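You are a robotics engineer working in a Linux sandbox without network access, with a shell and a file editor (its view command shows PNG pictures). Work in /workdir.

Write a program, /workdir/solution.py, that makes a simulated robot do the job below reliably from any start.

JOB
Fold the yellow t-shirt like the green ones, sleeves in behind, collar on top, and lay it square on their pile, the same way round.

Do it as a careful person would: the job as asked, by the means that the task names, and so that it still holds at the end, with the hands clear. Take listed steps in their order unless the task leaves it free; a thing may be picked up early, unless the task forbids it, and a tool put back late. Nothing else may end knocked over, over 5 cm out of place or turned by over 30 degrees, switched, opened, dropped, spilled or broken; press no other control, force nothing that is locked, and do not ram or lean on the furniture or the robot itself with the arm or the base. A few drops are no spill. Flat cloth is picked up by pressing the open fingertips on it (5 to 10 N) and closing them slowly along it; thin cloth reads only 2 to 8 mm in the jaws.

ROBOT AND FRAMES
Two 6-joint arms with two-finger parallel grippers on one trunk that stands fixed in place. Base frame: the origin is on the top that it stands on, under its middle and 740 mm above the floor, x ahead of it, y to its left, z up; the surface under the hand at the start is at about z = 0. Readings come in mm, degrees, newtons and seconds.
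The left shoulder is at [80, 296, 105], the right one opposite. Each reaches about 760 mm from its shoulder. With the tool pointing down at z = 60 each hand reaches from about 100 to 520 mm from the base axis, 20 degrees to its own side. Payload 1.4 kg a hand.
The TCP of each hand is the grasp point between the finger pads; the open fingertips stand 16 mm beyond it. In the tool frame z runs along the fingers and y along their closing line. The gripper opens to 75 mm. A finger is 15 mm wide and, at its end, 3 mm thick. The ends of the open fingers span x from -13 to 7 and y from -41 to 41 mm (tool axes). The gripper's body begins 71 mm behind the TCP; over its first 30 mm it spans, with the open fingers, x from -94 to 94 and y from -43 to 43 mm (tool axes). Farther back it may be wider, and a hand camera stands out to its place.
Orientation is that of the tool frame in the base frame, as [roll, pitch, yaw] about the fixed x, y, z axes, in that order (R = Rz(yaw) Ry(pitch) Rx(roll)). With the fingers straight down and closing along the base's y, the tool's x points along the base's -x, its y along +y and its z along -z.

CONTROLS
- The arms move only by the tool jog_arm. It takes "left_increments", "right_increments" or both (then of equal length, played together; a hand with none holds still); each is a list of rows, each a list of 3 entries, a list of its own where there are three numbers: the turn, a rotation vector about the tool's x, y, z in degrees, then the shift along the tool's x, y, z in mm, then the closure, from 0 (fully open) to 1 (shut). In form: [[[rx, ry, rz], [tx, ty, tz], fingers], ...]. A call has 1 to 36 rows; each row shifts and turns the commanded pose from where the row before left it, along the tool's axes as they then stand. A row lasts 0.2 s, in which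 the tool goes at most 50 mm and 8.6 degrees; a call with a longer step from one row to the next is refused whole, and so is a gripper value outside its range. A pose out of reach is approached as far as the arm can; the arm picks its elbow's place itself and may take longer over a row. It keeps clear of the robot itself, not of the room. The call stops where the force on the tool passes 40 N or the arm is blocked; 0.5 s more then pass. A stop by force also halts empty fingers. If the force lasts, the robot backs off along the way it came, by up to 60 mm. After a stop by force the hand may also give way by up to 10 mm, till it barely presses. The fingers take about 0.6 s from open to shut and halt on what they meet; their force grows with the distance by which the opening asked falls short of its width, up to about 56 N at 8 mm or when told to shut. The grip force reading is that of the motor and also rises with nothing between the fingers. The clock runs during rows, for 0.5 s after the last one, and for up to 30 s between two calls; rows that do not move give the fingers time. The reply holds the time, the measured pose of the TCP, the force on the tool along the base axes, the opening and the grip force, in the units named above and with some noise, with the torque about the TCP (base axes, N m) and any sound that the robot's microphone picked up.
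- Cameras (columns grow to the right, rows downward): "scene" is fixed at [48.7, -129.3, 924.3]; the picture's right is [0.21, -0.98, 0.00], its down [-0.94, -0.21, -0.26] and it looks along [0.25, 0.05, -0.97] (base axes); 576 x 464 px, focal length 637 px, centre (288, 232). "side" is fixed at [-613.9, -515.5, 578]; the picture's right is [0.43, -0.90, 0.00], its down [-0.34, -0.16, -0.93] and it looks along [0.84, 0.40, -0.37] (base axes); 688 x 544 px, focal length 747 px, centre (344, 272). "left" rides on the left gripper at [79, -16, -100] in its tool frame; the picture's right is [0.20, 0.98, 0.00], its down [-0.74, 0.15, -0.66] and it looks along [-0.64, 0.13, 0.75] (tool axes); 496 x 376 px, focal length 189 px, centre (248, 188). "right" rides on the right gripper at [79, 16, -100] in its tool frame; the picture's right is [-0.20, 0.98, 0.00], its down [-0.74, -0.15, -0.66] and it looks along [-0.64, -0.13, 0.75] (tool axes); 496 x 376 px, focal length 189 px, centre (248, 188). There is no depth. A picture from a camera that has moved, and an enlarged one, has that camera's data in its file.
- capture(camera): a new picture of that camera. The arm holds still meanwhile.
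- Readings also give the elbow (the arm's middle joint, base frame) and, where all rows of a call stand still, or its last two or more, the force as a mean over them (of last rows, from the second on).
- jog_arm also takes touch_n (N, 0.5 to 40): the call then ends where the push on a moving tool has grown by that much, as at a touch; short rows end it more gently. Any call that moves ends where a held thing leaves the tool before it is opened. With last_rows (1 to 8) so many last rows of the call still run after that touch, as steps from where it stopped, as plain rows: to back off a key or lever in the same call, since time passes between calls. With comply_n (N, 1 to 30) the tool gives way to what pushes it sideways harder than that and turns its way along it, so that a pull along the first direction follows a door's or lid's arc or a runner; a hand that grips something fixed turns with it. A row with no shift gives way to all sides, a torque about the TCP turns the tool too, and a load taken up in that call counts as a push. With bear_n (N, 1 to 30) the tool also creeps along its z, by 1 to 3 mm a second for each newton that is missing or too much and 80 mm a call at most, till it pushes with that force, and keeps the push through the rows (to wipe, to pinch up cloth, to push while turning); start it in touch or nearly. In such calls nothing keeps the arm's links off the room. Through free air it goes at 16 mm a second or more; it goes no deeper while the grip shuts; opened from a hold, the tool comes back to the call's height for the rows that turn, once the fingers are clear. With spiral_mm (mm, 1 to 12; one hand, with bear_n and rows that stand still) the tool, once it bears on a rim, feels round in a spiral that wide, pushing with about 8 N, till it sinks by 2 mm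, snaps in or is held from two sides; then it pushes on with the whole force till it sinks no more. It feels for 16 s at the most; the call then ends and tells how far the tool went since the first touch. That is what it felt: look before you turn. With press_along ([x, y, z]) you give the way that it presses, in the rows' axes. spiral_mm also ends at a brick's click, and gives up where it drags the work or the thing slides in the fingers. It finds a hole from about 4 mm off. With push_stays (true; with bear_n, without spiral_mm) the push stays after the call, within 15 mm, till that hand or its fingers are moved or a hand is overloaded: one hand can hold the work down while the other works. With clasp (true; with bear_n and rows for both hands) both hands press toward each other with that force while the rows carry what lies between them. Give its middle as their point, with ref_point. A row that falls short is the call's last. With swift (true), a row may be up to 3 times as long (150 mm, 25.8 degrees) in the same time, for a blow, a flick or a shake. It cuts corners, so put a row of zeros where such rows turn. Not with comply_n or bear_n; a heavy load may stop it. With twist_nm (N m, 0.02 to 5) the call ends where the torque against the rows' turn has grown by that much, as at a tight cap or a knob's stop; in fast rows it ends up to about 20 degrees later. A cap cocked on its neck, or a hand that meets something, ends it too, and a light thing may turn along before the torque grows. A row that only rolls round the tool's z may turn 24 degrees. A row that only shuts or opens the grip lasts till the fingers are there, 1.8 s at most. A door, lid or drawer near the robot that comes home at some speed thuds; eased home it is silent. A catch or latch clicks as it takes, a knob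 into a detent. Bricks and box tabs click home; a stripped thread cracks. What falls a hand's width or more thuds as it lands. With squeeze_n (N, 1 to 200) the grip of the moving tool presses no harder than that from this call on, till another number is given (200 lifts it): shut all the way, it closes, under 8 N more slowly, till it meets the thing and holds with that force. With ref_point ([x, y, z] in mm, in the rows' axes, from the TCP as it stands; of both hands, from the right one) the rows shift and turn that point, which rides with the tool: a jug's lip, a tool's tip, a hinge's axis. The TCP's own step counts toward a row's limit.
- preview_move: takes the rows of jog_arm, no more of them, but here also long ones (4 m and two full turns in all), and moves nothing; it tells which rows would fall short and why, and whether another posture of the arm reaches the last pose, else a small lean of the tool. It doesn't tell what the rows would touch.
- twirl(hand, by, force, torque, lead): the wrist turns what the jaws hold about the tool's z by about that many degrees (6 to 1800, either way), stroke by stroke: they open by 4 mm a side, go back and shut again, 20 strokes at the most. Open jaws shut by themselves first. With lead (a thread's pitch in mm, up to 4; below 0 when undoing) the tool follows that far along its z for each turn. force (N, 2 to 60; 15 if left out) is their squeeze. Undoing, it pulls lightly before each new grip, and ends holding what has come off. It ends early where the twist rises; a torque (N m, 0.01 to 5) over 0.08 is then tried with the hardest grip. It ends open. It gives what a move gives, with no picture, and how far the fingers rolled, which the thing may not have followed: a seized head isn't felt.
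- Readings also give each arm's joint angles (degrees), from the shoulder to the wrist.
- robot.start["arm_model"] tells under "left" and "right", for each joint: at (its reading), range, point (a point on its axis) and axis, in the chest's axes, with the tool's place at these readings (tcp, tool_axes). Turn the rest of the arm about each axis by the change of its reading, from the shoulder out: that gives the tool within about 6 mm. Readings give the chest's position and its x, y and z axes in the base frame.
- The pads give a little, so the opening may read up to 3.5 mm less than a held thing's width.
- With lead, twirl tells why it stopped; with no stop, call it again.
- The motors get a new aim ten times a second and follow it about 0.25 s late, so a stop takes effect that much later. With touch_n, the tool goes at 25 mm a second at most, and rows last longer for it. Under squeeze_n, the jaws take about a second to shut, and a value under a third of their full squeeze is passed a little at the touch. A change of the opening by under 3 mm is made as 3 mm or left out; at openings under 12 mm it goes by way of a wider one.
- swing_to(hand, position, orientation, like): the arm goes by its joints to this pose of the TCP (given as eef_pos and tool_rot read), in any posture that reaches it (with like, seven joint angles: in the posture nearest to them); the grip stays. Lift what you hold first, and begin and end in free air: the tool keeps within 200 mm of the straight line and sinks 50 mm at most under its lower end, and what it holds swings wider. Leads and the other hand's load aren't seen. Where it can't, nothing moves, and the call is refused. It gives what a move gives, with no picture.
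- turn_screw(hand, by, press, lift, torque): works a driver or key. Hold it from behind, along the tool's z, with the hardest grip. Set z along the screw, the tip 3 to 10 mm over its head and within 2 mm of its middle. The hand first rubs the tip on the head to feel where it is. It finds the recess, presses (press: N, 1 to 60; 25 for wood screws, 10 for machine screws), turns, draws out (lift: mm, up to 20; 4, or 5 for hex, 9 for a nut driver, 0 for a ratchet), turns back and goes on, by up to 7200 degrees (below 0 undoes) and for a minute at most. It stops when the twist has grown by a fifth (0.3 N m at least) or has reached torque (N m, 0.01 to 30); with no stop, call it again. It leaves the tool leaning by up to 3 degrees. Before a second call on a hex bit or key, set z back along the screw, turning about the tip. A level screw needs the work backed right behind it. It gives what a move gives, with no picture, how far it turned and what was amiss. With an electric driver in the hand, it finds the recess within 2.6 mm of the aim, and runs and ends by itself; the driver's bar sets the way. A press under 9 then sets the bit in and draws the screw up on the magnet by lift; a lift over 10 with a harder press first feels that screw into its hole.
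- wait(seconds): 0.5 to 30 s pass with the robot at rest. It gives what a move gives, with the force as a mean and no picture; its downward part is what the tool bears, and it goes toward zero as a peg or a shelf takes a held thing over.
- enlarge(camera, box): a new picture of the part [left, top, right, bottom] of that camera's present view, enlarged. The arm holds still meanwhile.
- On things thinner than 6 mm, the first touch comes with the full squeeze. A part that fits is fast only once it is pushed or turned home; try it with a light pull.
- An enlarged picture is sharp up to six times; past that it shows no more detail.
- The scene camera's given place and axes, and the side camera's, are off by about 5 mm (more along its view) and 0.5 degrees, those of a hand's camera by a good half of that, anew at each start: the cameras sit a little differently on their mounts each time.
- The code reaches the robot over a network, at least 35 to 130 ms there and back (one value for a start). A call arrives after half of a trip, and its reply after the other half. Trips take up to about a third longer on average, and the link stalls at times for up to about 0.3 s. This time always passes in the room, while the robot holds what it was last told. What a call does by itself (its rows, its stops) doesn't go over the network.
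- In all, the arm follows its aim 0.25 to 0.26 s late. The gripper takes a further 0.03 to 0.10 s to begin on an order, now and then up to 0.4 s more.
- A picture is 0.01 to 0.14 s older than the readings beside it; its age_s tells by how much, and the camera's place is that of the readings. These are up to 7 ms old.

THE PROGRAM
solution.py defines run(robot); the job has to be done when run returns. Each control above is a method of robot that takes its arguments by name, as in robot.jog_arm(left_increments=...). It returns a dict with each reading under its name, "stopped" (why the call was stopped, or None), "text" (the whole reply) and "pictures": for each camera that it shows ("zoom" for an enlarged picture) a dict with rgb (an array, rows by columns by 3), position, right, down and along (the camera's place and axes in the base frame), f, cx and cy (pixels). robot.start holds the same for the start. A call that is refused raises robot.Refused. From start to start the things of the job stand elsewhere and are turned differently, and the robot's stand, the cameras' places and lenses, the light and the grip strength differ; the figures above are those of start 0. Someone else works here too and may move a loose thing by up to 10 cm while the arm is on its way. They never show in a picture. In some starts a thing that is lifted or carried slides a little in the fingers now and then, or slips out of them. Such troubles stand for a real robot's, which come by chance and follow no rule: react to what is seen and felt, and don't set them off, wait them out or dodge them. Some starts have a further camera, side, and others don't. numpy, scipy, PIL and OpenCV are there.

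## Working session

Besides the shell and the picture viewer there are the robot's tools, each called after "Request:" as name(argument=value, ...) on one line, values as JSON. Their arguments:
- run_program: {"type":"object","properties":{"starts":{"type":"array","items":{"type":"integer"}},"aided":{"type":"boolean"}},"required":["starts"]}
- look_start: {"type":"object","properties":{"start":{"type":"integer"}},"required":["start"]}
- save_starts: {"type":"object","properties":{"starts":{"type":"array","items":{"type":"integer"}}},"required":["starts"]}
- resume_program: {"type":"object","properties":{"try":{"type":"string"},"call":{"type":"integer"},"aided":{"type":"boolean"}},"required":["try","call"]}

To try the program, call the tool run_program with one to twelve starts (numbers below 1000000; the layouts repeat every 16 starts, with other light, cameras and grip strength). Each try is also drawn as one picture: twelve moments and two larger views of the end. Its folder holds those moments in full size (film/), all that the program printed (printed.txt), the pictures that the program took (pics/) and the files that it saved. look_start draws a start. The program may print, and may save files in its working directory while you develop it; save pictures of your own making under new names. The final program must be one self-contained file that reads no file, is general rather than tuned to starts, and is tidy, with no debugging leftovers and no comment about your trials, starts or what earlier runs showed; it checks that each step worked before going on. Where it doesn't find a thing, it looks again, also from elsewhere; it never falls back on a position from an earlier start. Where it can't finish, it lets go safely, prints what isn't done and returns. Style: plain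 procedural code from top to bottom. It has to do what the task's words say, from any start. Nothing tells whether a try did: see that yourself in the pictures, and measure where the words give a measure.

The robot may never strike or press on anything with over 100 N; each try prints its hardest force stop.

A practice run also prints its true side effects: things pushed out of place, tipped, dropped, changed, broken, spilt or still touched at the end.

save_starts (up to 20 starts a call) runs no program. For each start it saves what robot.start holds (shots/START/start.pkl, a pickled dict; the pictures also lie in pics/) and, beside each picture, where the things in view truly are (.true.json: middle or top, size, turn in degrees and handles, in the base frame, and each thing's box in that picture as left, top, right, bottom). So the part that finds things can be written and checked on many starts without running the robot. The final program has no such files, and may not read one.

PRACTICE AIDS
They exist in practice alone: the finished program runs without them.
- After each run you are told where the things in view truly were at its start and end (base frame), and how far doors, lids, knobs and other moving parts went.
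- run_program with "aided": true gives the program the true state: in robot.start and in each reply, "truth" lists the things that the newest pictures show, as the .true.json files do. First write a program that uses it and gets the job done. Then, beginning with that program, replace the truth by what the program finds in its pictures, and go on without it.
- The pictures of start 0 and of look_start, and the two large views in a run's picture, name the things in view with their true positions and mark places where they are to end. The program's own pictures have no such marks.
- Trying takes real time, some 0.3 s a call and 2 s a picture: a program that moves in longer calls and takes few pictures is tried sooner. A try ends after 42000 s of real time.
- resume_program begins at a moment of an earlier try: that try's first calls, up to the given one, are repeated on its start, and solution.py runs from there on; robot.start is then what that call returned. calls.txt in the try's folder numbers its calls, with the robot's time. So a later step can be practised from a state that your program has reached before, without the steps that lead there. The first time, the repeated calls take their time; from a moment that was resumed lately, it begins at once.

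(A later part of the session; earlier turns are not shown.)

View /workdir/v/a.png

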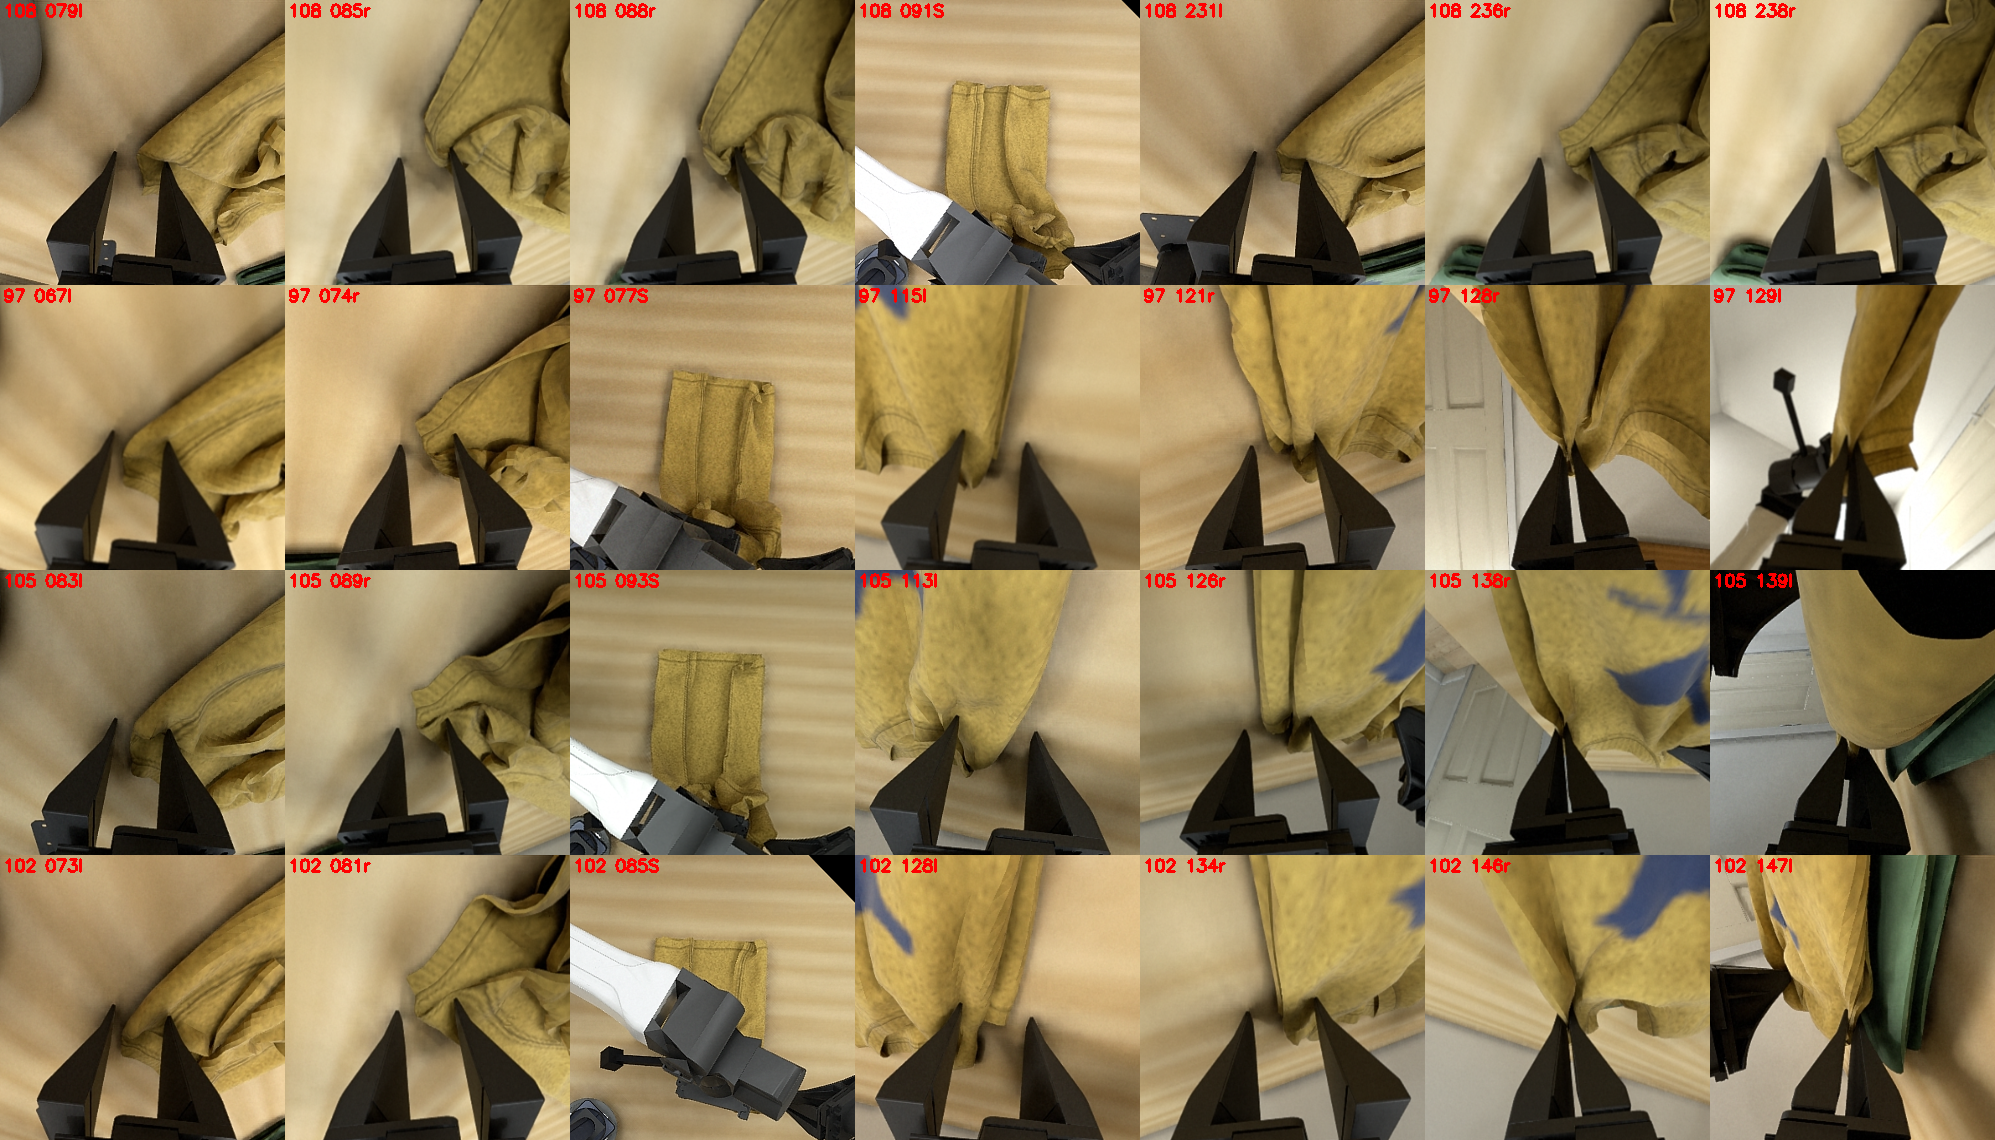

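```bash
cd /workdir; wc -l parts/*.py; cat parts/60_fold.py
```

```text
   44 parts/05_dev.py
  245 parts/10_arm.py
  246 parts/20_hands.py
  187 parts/30_sight.py
   95 parts/40_pile.py
  233 parts/50_spread.py
  194 parts/60_fold.py
   79 parts/65_slide.py
  278 parts/70_stack.py
   54 parts/80_job.py
 1655 total


# ---------------------------------------------------------------- folding
# The shirt lies face down. Its sides are folded in with their sleeves, and its shoulders are then laid on its hem.

SHORT = 20.0
FLIP_SPIN = {"left": 70.0, "right": -65.0}


def crease_at(stations):
    """How far from the middle line the sides are folded: the hem stays wider than the shoulders that are to lie on it."""
    return 96.0 - 0.04 * stations


def places_on(body, stations, offsets):
    """Places at stations along the body's middle line and offsets to the left of it."""
    return body["hem"] + np.stack(np.broadcast_arrays(stations, offsets), -1) @ frame_of(body["axis"])


def side_edge(shirt, body, side, stations):
    """How far from the body's middle line the cloth ends on one side (1 left of the axis, -1 right)."""
    return np.nan_to_num(side * edges_along(shirt["points"], body["hem"], body["axis"], stations)[:, int(side > 0)])


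def hem_edge(shirt, body, offset):
    """The station at which the cloth begins, at an offset to the left of the body's middle line."""
    starts = edges_along(shirt["points"], body["hem"], -left_of(body["axis"]), np.array([-6.0, 0.0, 6.0]) - offset)[:, 0]
    return np.median(np.nan_to_num(starts))


def near_hem(shirt, body, side):
    """The place on one side's edge that lies a finger's width from the hem: its station and its offset."""
    offset = side_edge(shirt, body, side, [28.0])[0]
    station = np.clip(hem_edge(shirt, body, side * (offset - 20.0)) + 18.0, 5.0, 60.0)
    return station, side_edge(shirt, body, side, [station])[0]


def on_sleeve(shirt, body, side):
    """The place on one sleeve's edge by which it takes the shoulder along: its station and its offset."""
    stations = np.arange(275.0, 345.0, 5.0)
    offsets = side_edge(shirt, body, side, stations)
    near_mast = np.maximum(140.0 - np.linalg.norm(places_on(body, stations, side * (offsets - 10.0)), axis=1), 0.0)
    best = np.argmax(offsets + 0.6 * stations - 5.0 * near_mast)
    return stations[best], offsets[best]


def followed(body, side, before, after):
    """The body's frame, turned about the collar as far as a fold on one side has dragged the edge on the other."""
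    stations, out = np.arange(20.0, 230.0, 10.0), -side * left_of(body["axis"])
    edge = places_on(body, stations, -side * side_edge(before, body, -side, stations))
    shifts = reach_past(after, edge, out) / (1.0 - stations / 460.0)
    hem = body["hem"] + (np.nanmedian(shifts) if np.isfinite(shifts).sum() > 3 else 0.0) * out
    return {**body, "hem": hem, "axis": unit(places_on(body, 460.0, 0.0) - hem)}


def draw_to_crease(robot, before, body, side, places):
    """Draws a held flap on until its fold lies on the crease; each hand minds the part of it that is nearest."""
    stations, out = np.arange(20.0, 380.0, 10.0), side * left_of(body["axis"])
    for first in (True, False, False):
        shirt = shirt_in(scene_picture(robot), least=0.05)
        past = np.full(len(stations), np.nan)
        if shirt:
            past = reach_past(shirt, places_on(followed(body, side, before, shirt), stations, side * crease_at(stations)), out)
        more = {}
        for hand, (station, _) in places.items():
            mine = np.isfinite(past) & (np.abs(stations - station - 20.0) < 85.0)
            more[hand] = np.clip(1.8 * np.median(past[mine]), -8.0, 36.0) if mine.sum() > 2 else SHORT * first
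        log("  past", last["time"], np.nan_to_num(past[::2], nan=99).round().astype(int).tolist(), np.round(list(more.values())))  # DEV
        if not first and max(more.values()) < 8.0:
            break
        if not carry(robot, {h: [changed(aim[h], aim[h][:2] - more[h] * out, aim[h][2] - 8.0 * first)] for h in places}, 80.0, rest=1):
            return False
    return True


def to_fold_in(shirt, body, side):
    """The places on one side's edge by which it has to be folded in: hand -> (station, offset)."""
    stations = np.arange(15.0, body["length"] - 30.0, 5.0)
    offsets = side_edge(shirt, body, side, stations)
    excess = offsets - crease_at(stations)
    log("STRIP", last["time"], side, offsets[::4].round().astype(int).tolist(), excess.max().round())  # DEV
    if np.percentile(excess, 30.0) > 40.0:
        return {"left": near_hem(shirt, body, side), "right": on_sleeve(shirt, body, side)}
    k = np.argmax(excess)
    return {"left" if stations[k] < 200.0 else "right": (stations[k], offsets[k])} if excess[k] > 20.0 else {}


def fold_in(robot, shirt, body, side, places):
    """Folds one side's edge in over the back. places: hand -> (station, offset) on that edge.

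    A sleeve that is held low is also drawn toward the hem, which brings its shoulder in."""
    out = side * left_of(body["axis"])
    wishes = {h: (places_on(body, station, side * (offset - 20.0)), heading(out), 30.0) for h, (station, offset) in places.items()}
    held = take_hold(robot, grips_for(wishes), {hand: -out for hand in places}, dict.fromkeys(places, 20.0))
    if held is None:
        return
    routes = {}
    for hand, (station, offset) in places.items():
        hold, depth = held[hand]
        beyond, sleeve = offset - crease_at(station), station > 260.0
        step = -max(2.0 * (beyond - depth) - SHORT * (1.8 if sleeve else 1.0), beyond + 4.0) * out
        routes[hand] = arc(hand, hold, step - sleeve * 0.3 * max(340.0 - station, 0.0) * body["axis"], 22.0 if sleeve else 18.0, 0.42, 30.0)
    if carry(robot, routes, 140.0) and draw_to_crease(robot, shirt, body, side, places):
        let_go(robot, {hand: -18.0 * out for hand in places}, gap=20.0)


def fold_sides(robot, shirt, body):
    """Folds both sides with their sleeves in behind. Returns the strip as it is seen and its frame, or None if it is not straight."""
    for folds_left in range(5, -1, -1):
        side, places = max(((side, to_fold_in(shirt, body, side)) for side in (-1.0, 1.0)), key=lambda wish: len(wish[1]))
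        if not places or not folds_left:
            break
        fold_in(robot, shirt, body, side, places)
        before, shirt = shirt, look(robot)
        body = followed(body, side, before, shirt)
    stations = np.arange(200.0, 370.0, 10.0)
    width = np.median(side_edge(shirt, body, -1.0, stations) + side_edge(shirt, body, 1.0, stations))
    return (shirt, body) if not places and width > FOLDED[1] - 38.0 else None


def corner_ways(axis, degrees):
    """For each hand the way out of its corner of the collar's end, so far round from the axis toward that hand."""
    aside = -np.sign(left_of(axis) @ ALONG) * left_of(axis)
    return {hand: toward(degrees) @ [axis, side * aside] for hand, side in SIDE.items()}


def take_corners(robot, corners, ways, depths, lean=0.0, least=0.0, aside=0.0):
    """Pinches two corners (hand -> corner), each along its way out; the left hand makes room for the right.

    With the hands leaned outward, their outer fingers scoop up the lowest layer too."""
    held = {}
    for hand in SIDE:
        grips = grips_for({hand: (corners[hand] - depths[hand] * ways[hand], heading(ways[hand]), 0.0)}, 2.0)
        grips = grips and {hand: within_reach(hand, tipped(hand, grips[hand], ways[hand], lean))[0]}
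        hold = take_hold(robot, grips, {hand: -ways[hand]}, {hand: depths[hand]}, depths[hand] + 16.0, least, aside)
        if hold is None:
            return None
        held[hand] = hold[hand][0]
        if hand == "left" and not carry(robot, {hand: [changed(held[hand], z=20.0, tilt=50.0, lean=-8.0)]}, 200.0):
            return None
    return held


def fold_over(robot, strip, body):
    """Lifts the strip by its shoulders, which draws the hem within easy reach, and lays them on the hem's corners.

    Returns for each hand the place on its side's edge that lies a finger's width from the hem; None if it has failed."""
    axis, across = body["axis"], left_of(body["axis"])
    corners = {hand: end_of(strip, way) for hand, way in corner_ways(axis, 65.0).items()}
    held = take_corners(robot, {h: corners[h] + 10.0 * (axis + s * across) for h, s in SIDE.items()}, corner_ways(axis, 45.0), dict.fromkeys(SIDE, 28.0), 6.0)
    if held is None:
        return None

    def routes_by(*steps):
        return leaned_apart({h: [carried(h, hold, hold[:2] + step - 3.0 * SIDE[h] * across, z, turn=share * FLIP_SPIN[h]) for step, z, share in steps]
                             for h, hold in held.items()})

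    if not carry(robot, routes_by((0.0, 40.0, 0.0), (10.0 * axis, 120.0, 0.25), (10.0 * axis, 200.0, 0.45)), 170.0):
        return None
    show("  lifted")  # DEV
    shirt = shirt_in(scene_picture(robot), least=0.05) or strip
    lower = {"hem": places_on(body, np.mean([hem_edge(shirt, body, offset) for offset in (-45.0, 0.0, 45.0)]), 0.0), "axis": axis}
    stations = np.arange(20.0, 90.0, 10.0)
    middle = 0.5 * np.median(side_edge(shirt, lower, 1.0, stations) - side_edge(shirt, lower, -1.0, stations))
    step = places_on(lower, -2.0, middle) - np.mean(list(corners.values()), axis=0)
    hems = {h: places_on(lower, *np.multiply(near_hem(shirt, lower, -s), [1.0, -s])) for h, s in SIDE.items()}
    log("HALF", last["time"], round(lower["hem"] @ OUT), round(middle), (frame_of(axis) @ step).round(), [((c - body["hem"]) @ frame_of(axis).T).round() for c in corners.values()], [((v[:2] - body["hem"]) @ frame_of(axis).T).round() for v in held.values()], [near_hem(shirt, lower, s) for s in (-1., 1.)])  # DEV
    laying = ((170.0, 200.0, 0.55), (85.0, 135.0, 0.8), (25.0, 70.0, 1.0), (0.0, 36.0, 1.0))
    if not set_down(robot, routes_by(*[(step + back * axis, z, share) for back, z, share in laying]), 170.0):
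        return None
    show("  half")  # DEV
    let_go(robot, {hand: 26.0 * way for hand, way in corner_ways(-axis, 35.0).items()}, gap=20.0)
    return hems


def is_neat(box):
    """Whether a shirt that lies folded on the table is of about the right size and square."""
    return (np.abs(box["size"] - FOLDED + [8.0, 4.0]) < [24.0, 26.0]).all() and box["fill"] > 0.88 and box["out"] < 20.0


def fold_up(robot, shirt, body):
    """Folds the flat shirt. Returns how it is seen then, with its box and its hem's corners; None if it is not neat."""
    strip = fold_sides(robot, shirt, body)
    if strip is None:
        return None
    shirt, body = strip
    for _ in range(2):
        hems = fold_over(robot, shirt, body)
        shirt = look(robot)
        box = box_of(shirt, -body["axis"])
        boxed(box)  # DEV
        if box["size"][0] < body["length"] - 30.0:
            break
    return {**shirt, **box, "hems": hems} if hems and is_neat(box) else None
```

```bash
cd /workdir; cat parts/70_stack.py parts/80_job.py
```

```text
# ---------------------------------------------------------------- onto the pile
# The folded shirt is hung by the corners of its collar's end and laid on the pile, crease first.

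CORNER, TAUT = 80.0, 9.0
OFF_MIDDLE = "the t-shirt does not lie square on the pile"


def view_of(xy, radius=165.0):
    """The pose from which the right hand's camera sees all round a place, as straight from above as it can."""
    steps = np.arange(-200.0, 201.0, 40.0)
    ranges = (xy[0] + steps, xy[1] + steps, np.arange(230.0, 451.0, 55.0), np.arange(15.0, 76.0, 15.0), np.arange(-45.0, 46.0, 15.0),
              np.arange(-105.0, 106.0, 35.0), (opening(14.0),))
    poses = np.stack(np.meshgrid(*ranges, indexing="ij"), -1).reshape(-1, 7)
    axes, lens = axes_of("right", poses), room["right lens"]
    rim = np.array([[*(xy + radius * toward(a)), PILE_TOP] for a in np.arange(0.0, 360.0, 30.0)])
    pixels, depth = project(lens, (rim - poses[:, None, :3]) @ axes)
    column, row = np.abs(pixels[..., 0] - lens["cx"]), pixels[..., 1] - lens["cy"]
    seen = (depth > 50.0) & (column < lens["cx"] - 20.0) & (row > 15.0 - lens["cy"]) & (row < np.minimum(1.3 * column - 55.0, 70.0))
    sight = poses[:, :3] + axes @ lens["position"] - [*xy, PILE_TOP]
    cost = 25.0 * (~seen).sum(1) + np.degrees(np.arccos(sight[:, 2] / np.linalg.norm(sight, axis=1)))
    poses = poses[np.argsort(cost + 0.02 * np.abs(poses[:, 5]) + 0.05 * np.abs(poses[:, 4]))[:10000]]
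    return poses[np.argmax(slack("right", poses) >= 4.0)]


def look_from(robot, pose):
    """A picture of the right hand's camera from a pose."""
    move(robot, {"right": route_to("right", pose, 150.0)}, speed=300.0, rest=2)
    reply = robot.capture(camera="right")
    told(reply)  # DEV
    return reply["pictures"]["right"]


def set_right(robot, middle, axis):
    """The pile's middle as the right hand finds it from close above the right corner of its crease, or None."""
    to_middle, found = PILE_CORNER @ frame_of(axis), None
    axes = Rot.from_euler("z", heading(axis) - 90.0, degrees=True).as_matrix() @ DOWN
    for _ in range(3):
        pose = pose_of("right", np.array([*(middle - 0.5 * to_middle), PILE_TOP + 50.0]), axes, opening(14.0))
        corner = pile_corner(look_from(robot, tipped("right", pose, -to_middle, 25.0)), measured("right")[:3], axis)
        log("  corner", corner is not None and (frame_of(axis) @ (corner + to_middle - middle)).round())  # DEV
        if corner is None or np.linalg.norm(corner + to_middle - middle) > 100.0:
            break
        found, guess, middle = corner + to_middle, middle, corner + to_middle
        if np.linalg.norm(found - guess) < 30.0:
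            break
    return found


def find_pile(robot, *guesses):
    """The pile, with the pose from which it was seen from above."""
    for guess in guesses + (spot(590.0, 60.0), spot(600.0, -130.0), spot(600.0, 250.0), spot(400.0, 100.0)):
        for _ in range(3):
            pose = view_of(guess)
            picture, tips = look_from(robot, pose), measured("right")[:3]
            pile = pile_in(picture, tips)
            if pile is None:
                break
            if pile["sure"] and np.linalg.norm(pile["middle"] - guess) < 70.0:
                closer = pile_in(picture, tips, set_right(robot, pile["middle"], pile["axis"]))
                return {**(closer if closer["sure"] else pile), "view": pose}
            guess = pile["middle"]
    raise Unfinished("the pile of green t-shirts can't be seen")


def holds_at(hand, seam, point, axis, slant):
    """Poses that hold a corner of the collar's end while the shirt trails from it at a slant; and their costs.

    seam is the line, in the tool's axes, along which the cloth leaves the fingers; it may bend about this line."""
    poses = np.array([[*point, tilt, lean, 0.0, 1.0] for tilt in np.arange(-20.0, 111.0, 4.0) for lean in np.arange(-12.0, 61.0, 4.0)])
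    down, inward = -np.array([*toward(slant)[1] * axis, toward(slant)[0]]), np.array([*-SIDE[hand] * left_of(axis), 0.0])
    ahead, along = frame_of(toward(CORNER)) @ [down, inward]
    seen = along @ axes_of(hand, poses)
    poses[:, 5] = np.clip(wrap(np.degrees(np.arctan2(seen[:, 1], seen[:, 0])) - heading(seam)), -135.0, 25.0)
    poses = np.vstack([changed(np.zeros(7), spin=roll) + poses for roll in (0.0, 15.0, 30.0)])
    axes = axes_of(hand, poses)
    off = axes @ seam - along
    cost = (off ** 2).sum(1) - axes[:, :, 2] @ (0.5 * ahead - {"left": 0.3, "right": 1.6}[hand] * UP)
    cost -= 3.0 * np.minimum(slack(hand, poses) - 1.0, 0.0)
    best = np.argsort(cost)[np.arange(30) ** 2]
    return poses[best], cost[best]


def best_pair(left, right):
    """Of poses with costs for the left hand and for the right, the best two that keep the arms apart."""
    i, j = np.indices((len(left[0]), len(right[0]))).reshape(2, -1)
    best = np.argmin(left[1][i] + right[1][j] - 0.1 * np.minimum(arms_apart(left[0][i], right[0][j]) - 32.0, 0.0))
    return {"left": left[0][i[best]], "right": right[0][j[best]]}


def laying_routes(held, box, pile):
    """Routes that hang the folded shirt from its collar's end, and lay it on the pile, crease first."""
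    axis, middle = pile["axis"], pile["middle"]
    places = {h: frame_of(box["axis"]) @ (hold[:2] - box["middle"]) + [0.0, TAUT * SIDE[h]] for h, hold in held.items()}
    length = 0.5 * (box["size"][0] + places["left"][0] + places["right"][0])
    farthest = max(reach("left", middle + (places["left"] - [back, 0.0]) @ frame_of(axis)) for back in (0.0, length))
    middle = middle - np.clip(farthest - 780.0, 0.0, 14.0) * toward(facing("left", middle))
    turn, low, high = wrap(heading(axis) - heading(box["axis"])), PILE_TOP + 30.0, PILE_TOP + length + 25.0
    ways = corner_ways(box["axis"], CORNER)
    seams = {h: -SIDE[h] * left_of(ways[h]) @ axes_of(h, hold)[0, :2] for h, hold in held.items()}

    def step(at, way, back, z, slant):
        spots = {h: at + (places[h] - [back, 0.0]) @ frame_of(way) for h in SIDE}
        return best_pair(*(holds_at(h, seams[h], [*xy, max(z, low + 0.45 * droop_of(h, xy))], way, slant) for h, xy in spots.items()))

    pairs = [{"left": aim["left"], "right": changed(held["right"], z=24.0)}, step(box["middle"], box["axis"], 35.0, 100.0, 45.0),
             step(box["middle"], box["axis"], 120.0, 175.0, 0.0)]
    pairs += [step((1.0 - s) * box["middle"] + s * middle, toward(heading(box["axis"]) + s * turn), back, high, 0.0)
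              for s, back in ((0.0, 150.0), (0.5, 150.0), (1.0, length + 6.0))]
    pairs += [step(middle, axis, share * length, low + rise * (high - low), slant)
              for share, rise, slant in ((1.01, 0.82, 0.0), (0.57, 0.52, 25.0), (0.19, 0.16, 60.0), (0.0, 0.0, 80.0))]
    return {h: [pair[h] for pair in pairs] for h in SIDE}


def take_pack(robot, pack, farther):
    """Pinches the folded shirt at the two corners where its shoulders lie on its hem, with all their layers."""
    axis, ways = pack["axis"], corner_ways(pack["axis"], CORNER)
    frame, corners, depths = {"hem": pack["middle"], "axis": axis}, {}, {}
    for hand, side in SIDE.items():
        hem = frame_of(axis) @ (pack["hems"][hand] - pack["middle"])
        station = np.clip(hem[0] - 3.0, 0.5 * pack["size"][0] - 55.0, 0.5 * pack["size"][0] - 28.0) - farther
        edge = side_edge(pack, frame, side, [station])[0]
        corners[hand], depths[hand] = places_on(frame, station, side * edge), np.clip(edge - side * hem[1] + 32.0, 36.0, 52.0)
        log("  holds", hand, hem.round(), round(station), round(edge))  # DEV
    return take_corners(robot, corners, ways, depths, 14.0, 3.3, -10.0 * axis)


def lift_pack(robot, pack, pile):
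    """Raises the folded shirt by its collar's end. Returns the rest of its way to the pile, or None.

    If its hem stays behind on the table, the shoulders are laid back on it and it is taken anew."""
    for farther in (0.0, 10.0, 20.0):
        held = take_pack(robot, pack, farther)
        routes = held and laying_routes(held, pack, pile)
        if held and carry(robot, {h: route[:3] for h, route in routes.items()}, 200.0):
            seen = shirt_in(scene_picture(robot), least=0.05)
            behind = seen and ((seen["points"] - 0.5 * (held["left"] + held["right"])[:2]) @ pack["axis"]).max()
            show("  raised"); log("  left behind", behind)  # DEV
            if seen is None or behind < 18.0:
                return {h: route[3:] for h, route in routes.items()}
            lows = {h: changed(hold, z=32.0, tilt=routes[h][1][3]) for h, hold in held.items()}
            set_down(robot, {h: [routes[h][1], changed(low, z=50.0), low] for h, low in lows.items()}, 150.0)
            let_go(robot, {h: 22.0 * way for h, way in corner_ways(pack["axis"], CORNER).items()})
        shirt = look(robot)
        pack = {**pack, **shirt, **box_of(shirt, pack["axis"])}
        boxed(pack)  # DEV
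        if not is_neat(pack):
            break
    return None


def lay_on_pile(robot, pack, pile):
    """Carries the folded shirt to the pile and lays it down there. False if the hands lose it or get no hold."""
    routes = lift_pack(robot, pack, pile)
    if routes is None or not carry(robot, {h: route[:3] for h, route in routes.items()}, 200.0, rest=1):
        return False
    show("  hung"); peek(robot)  # DEV
    if not set_down(robot, {h: route[3:] for h, route in routes.items()}, 150.0):
        return False
    show("  laid"); peek(robot)  # DEV
    away = {"left": -40.0 * toward(facing("left", aim["left"])), "right": 14.0 * corner_ways(pile["axis"], CORNER)["right"]}
    let_go(robot, away, gap=28.0, stay=True)
    let_go(robot, hands=["left"])
    return True


def draw_by_edge(robot, at, step):
    """Draws the shirt over the pile by a step, holding it at the middle of the edge that leads."""
    way = unit(step)
    grips = grips_for({"right": (at - 26.0 * way, heading(way), 0.0)}, PILE_TOP + 6.0)
    held = take_hold(robot, grips, {"right": -way}, gap=52.0)
    if held is None:
        return
    hold = held["right"][0]
    if set_down(robot, {"right": [carried("right", hold, hold[:2] + share * step, hold[2] + 18.0) for share in (0.0, 0.7, 1.0)]}, 90.0):
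        show("  drawn", ["right"])  # DEV
        let_go(robot, {"right": 6.0 * way}, gap=40.0, hands=["right"], stay=True)


def square_up(robot, pile):
    """Draws a shirt that lies neatly on the pile, but off its middle, into place. Returns it as it is seen then, or None."""
    frame = frame_of(pile["axis"])
    for pulls_left in (2, 1, 0):
        shirt = shirt_on(robot, pile)
        if fault_of(shirt, pile) != OFF_MIDDLE or not pulls_left:
            return shirt
        off = frame @ (shirt["middle"] - pile["middle"])
        k = np.argmax(np.abs(off))
        step = -off[k] * frame[k] - np.clip(off[1 - k], -0.15 * abs(off[k]), 0.15 * abs(off[k])) * frame[1 - k]
        log("OFF", last["time"], off.round())  # DEV
        draw_by_edge(robot, shirt["middle"] - np.sign(off[k]) * 0.5 * shirt["size"][k] * frame[k], step)


def shirt_on(robot, pile):
    """The yellow shirt with its box, and how far the green shows beyond that, as seen from above the pile; or None."""
    picture = drooped(look_from(robot, pile["view"]), measured("right")[:3], pile["droop"])
    shirt = shirt_in(picture, PILE_TOP + 16.0)
    if shirt is None:
        return None
    box, (colours, shown) = box_of(shirt, pile["axis"]), sample(picture, GRID, PILE_TOP)
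    green = GRID[ndimage.binary_opening(np.logical_and(*green_mask(colours, shown & on_table(GRID))))]
    beyond = (np.abs((green - box["middle"]) @ frame_of(box["axis"]).T) - 0.5 * box["size"]).max(1)
    return {**shirt, **box, "green": np.sort(np.append(np.zeros(80), beyond[beyond < 140.0]))[-80]}


def fault_of(shirt, pile):
    """What is wrong with the way the shirt lies on the pile, or None."""
    if shirt is None or np.linalg.norm(shirt["middle"] - pile["middle"]) > 100.0:
        return "the t-shirt is not on the pile"
    shift, excess = frame_of(pile["axis"]) @ (shirt["middle"] - pile["middle"]), np.abs(shirt["size"] - FOLDED)
    boxed(shirt); log("FINAL", shift.round(), round(wrap(heading(shirt["axis"]) - heading(pile["axis"]))), shirt["size"].round(), "green", round(shirt["green"]))  # DEV
    if not face_up(shirt) or (shirt["middle"] - shirt["print"].mean(0)) @ pile["axis"] < 10.0:
        return "the t-shirt is not the same way round as the others"
    if (excess > 25.0).any() or shirt["fill"] < 0.86 or shirt["out"] > 16.0:
        return "the t-shirt is not folded neatly to the size of the others"
    if abs(wrap(heading(shirt["axis"]) - heading(pile["axis"]))) > 10.0:
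        return "the t-shirt lies askew on the pile"
    if (np.abs(shift) + 0.5 * excess > 25.0).any():
        return OFF_MIDDLE
    return "the green t-shirts show beside the yellow one" if shirt["green"] > 30.0 else None


def take_off(robot, shirt, pile):
    """Lifts the shirt off the pile, as far as it lies on it, and draws it out on the table."""
    local = (shirt["points"] - pile["middle"]) @ frame_of(pile["axis"]).T
    inside = ndimage.binary_erosion(shirt["mask"], iterations=10)[shirt["mask"]]
    above = inside & (np.abs(local) < 0.5 * FOLDED - 35.0).all(1)
    if above.any():
        xy = shirt["points"][above][np.argmax(local[above] @ [1.0, -1.0])]
        grips = grips_for({"right": (xy, facing("right", xy) + 90.0, 45.0)}, PILE_TOP + 10.0)
        if take_hold(robot, grips, {"right": -pile["axis"]}) and carry(robot, {"right": [held_at("right", xy, 400.0)]}, 200.0):
            draw_out(robot)


def bring_near(robot):
    """Finds the pile and, if the left hand can't reach over it, slides it nearer. Returns it as it stands then."""
    pile = room["pile"] = find_pile(robot, *([room["pile"]["middle"]] if "pile" in room else []))
    room.setdefault("home", pile)
    for _ in range(3):
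        if left_reach(pile["middle"], pile["axis"]) > FAR:
            log("STEP", step_nearer(pile).round())  # DEV
            room["pile"] = {**pile, "middle": slide_pile(robot, pile["middle"], pile["axis"], step_nearer(pile), 5.0)}
            pile = room["pile"] = find_pile(robot, room["pile"]["middle"])
    let_go(robot)
    return pile


def from_home():
    return np.linalg.norm(room["pile"]["middle"] - room["home"]["middle"]) if "home" in room else 0.0


def put_back(robot, shirt):
    """Slides the pile back to where it stood. A shirt that lies neatly on it shows where it gets to, and is returned as seen there."""
    home = room["home"]
    for tolerance in (24.0, 36.0, 42.0):
        if from_home() < tolerance:
            break
        pile, middle, before = room["pile"], room["pile"]["middle"], shirt
        for step in steps_home(pile, home["middle"])[1]:
            log("STEP", step.round())  # DEV
            middle = slide_pile(robot, middle, pile["axis"], step, 20.0)
        room["pile"] = {**home, "middle": middle, "axis": pile["axis"]}
        shirt = before and shirt_on(robot, room["pile"])
        if shirt:
            room["pile"]["middle"] = pile["middle"] + shirt["middle"] - before["middle"]
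            room["pile"]["axis"] = toward(heading(pile["axis"]) + heading(shirt["axis"]) - heading(before["axis"]))
        log("BACK", last["time"], (room["pile"]["middle"] - home["middle"]).round())  # DEV
    return shirt


def stack_up(robot, pack):
    """Puts the folded shirt on the pile, and the pile back in its place if it lies well. Returns the shirt as it is seen then."""
    pile = bring_near(robot)
    if not lay_on_pile(robot, pack, pile):
        let_go(robot)
    shirt = square_up(robot, pile)
    return shirt if fault_of(shirt, pile) else put_back(robot, shirt)


# ---------------------------------------------------------------- the job

def get_ready(robot):
    """Takes in how the arms and the cameras stand, and clears the view of the table."""
    last.update(robot.start)
    for hand in SIDE:
        aim[hand] = measured(hand)
    pictures = robot.start["pictures"]
    room["scene error"] = scene_error(pictures["scene"])
    room["side"] = pictures.get("side")  # DEV
    axes, picture = axes_of("right", aim["right"])[0], pictures["right"]
    room["right lens"] = {**picture, "position": (np.asarray(picture["position"], float) - aim["right"][:3]) @ axes,
                          **{k: np.asarray(picture[k], float) @ axes for k in ("right", "down", "along")}}
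    let_go(robot)


def do_job(robot):
    """Spreads, folds and stacks the shirt; begins again from the table while the result is not neat."""
    fault = "the t-shirt is not folded"
    while last["time"] < PATIENCE:
        pack = fold_up(robot, *spread_out(robot))
        if pack is None:
            log("BAD FOLD", last["time"])  # DEV
            continue
        shirt = stack_up(robot, pack)
        fault = fault_of(shirt, room["pile"])
        log("FAULT", last["time"], fault)  # DEV
        if fault is None:
            return
        if last["time"] > PATIENCE - 250.0:
            break
        if shirt:
            take_off(robot, shirt, room["pile"])
        if not holds("right"):
            let_go(robot)
    raise Unfinished(fault)


def run(robot):
    get_ready(robot)
    try:
        do_job(robot)
        print("The t-shirt lies folded on the pile.")
    except Unfinished as why:
        log("UNFINISHED", why)  # DEV
        print("Not done:", why)
        let_go(robot)
        if "home" in room:
            put_back(robot, None)
    if from_home() > 48.0:
        print("Not done: the pile is not back in its place")
    let_go(robot)
```

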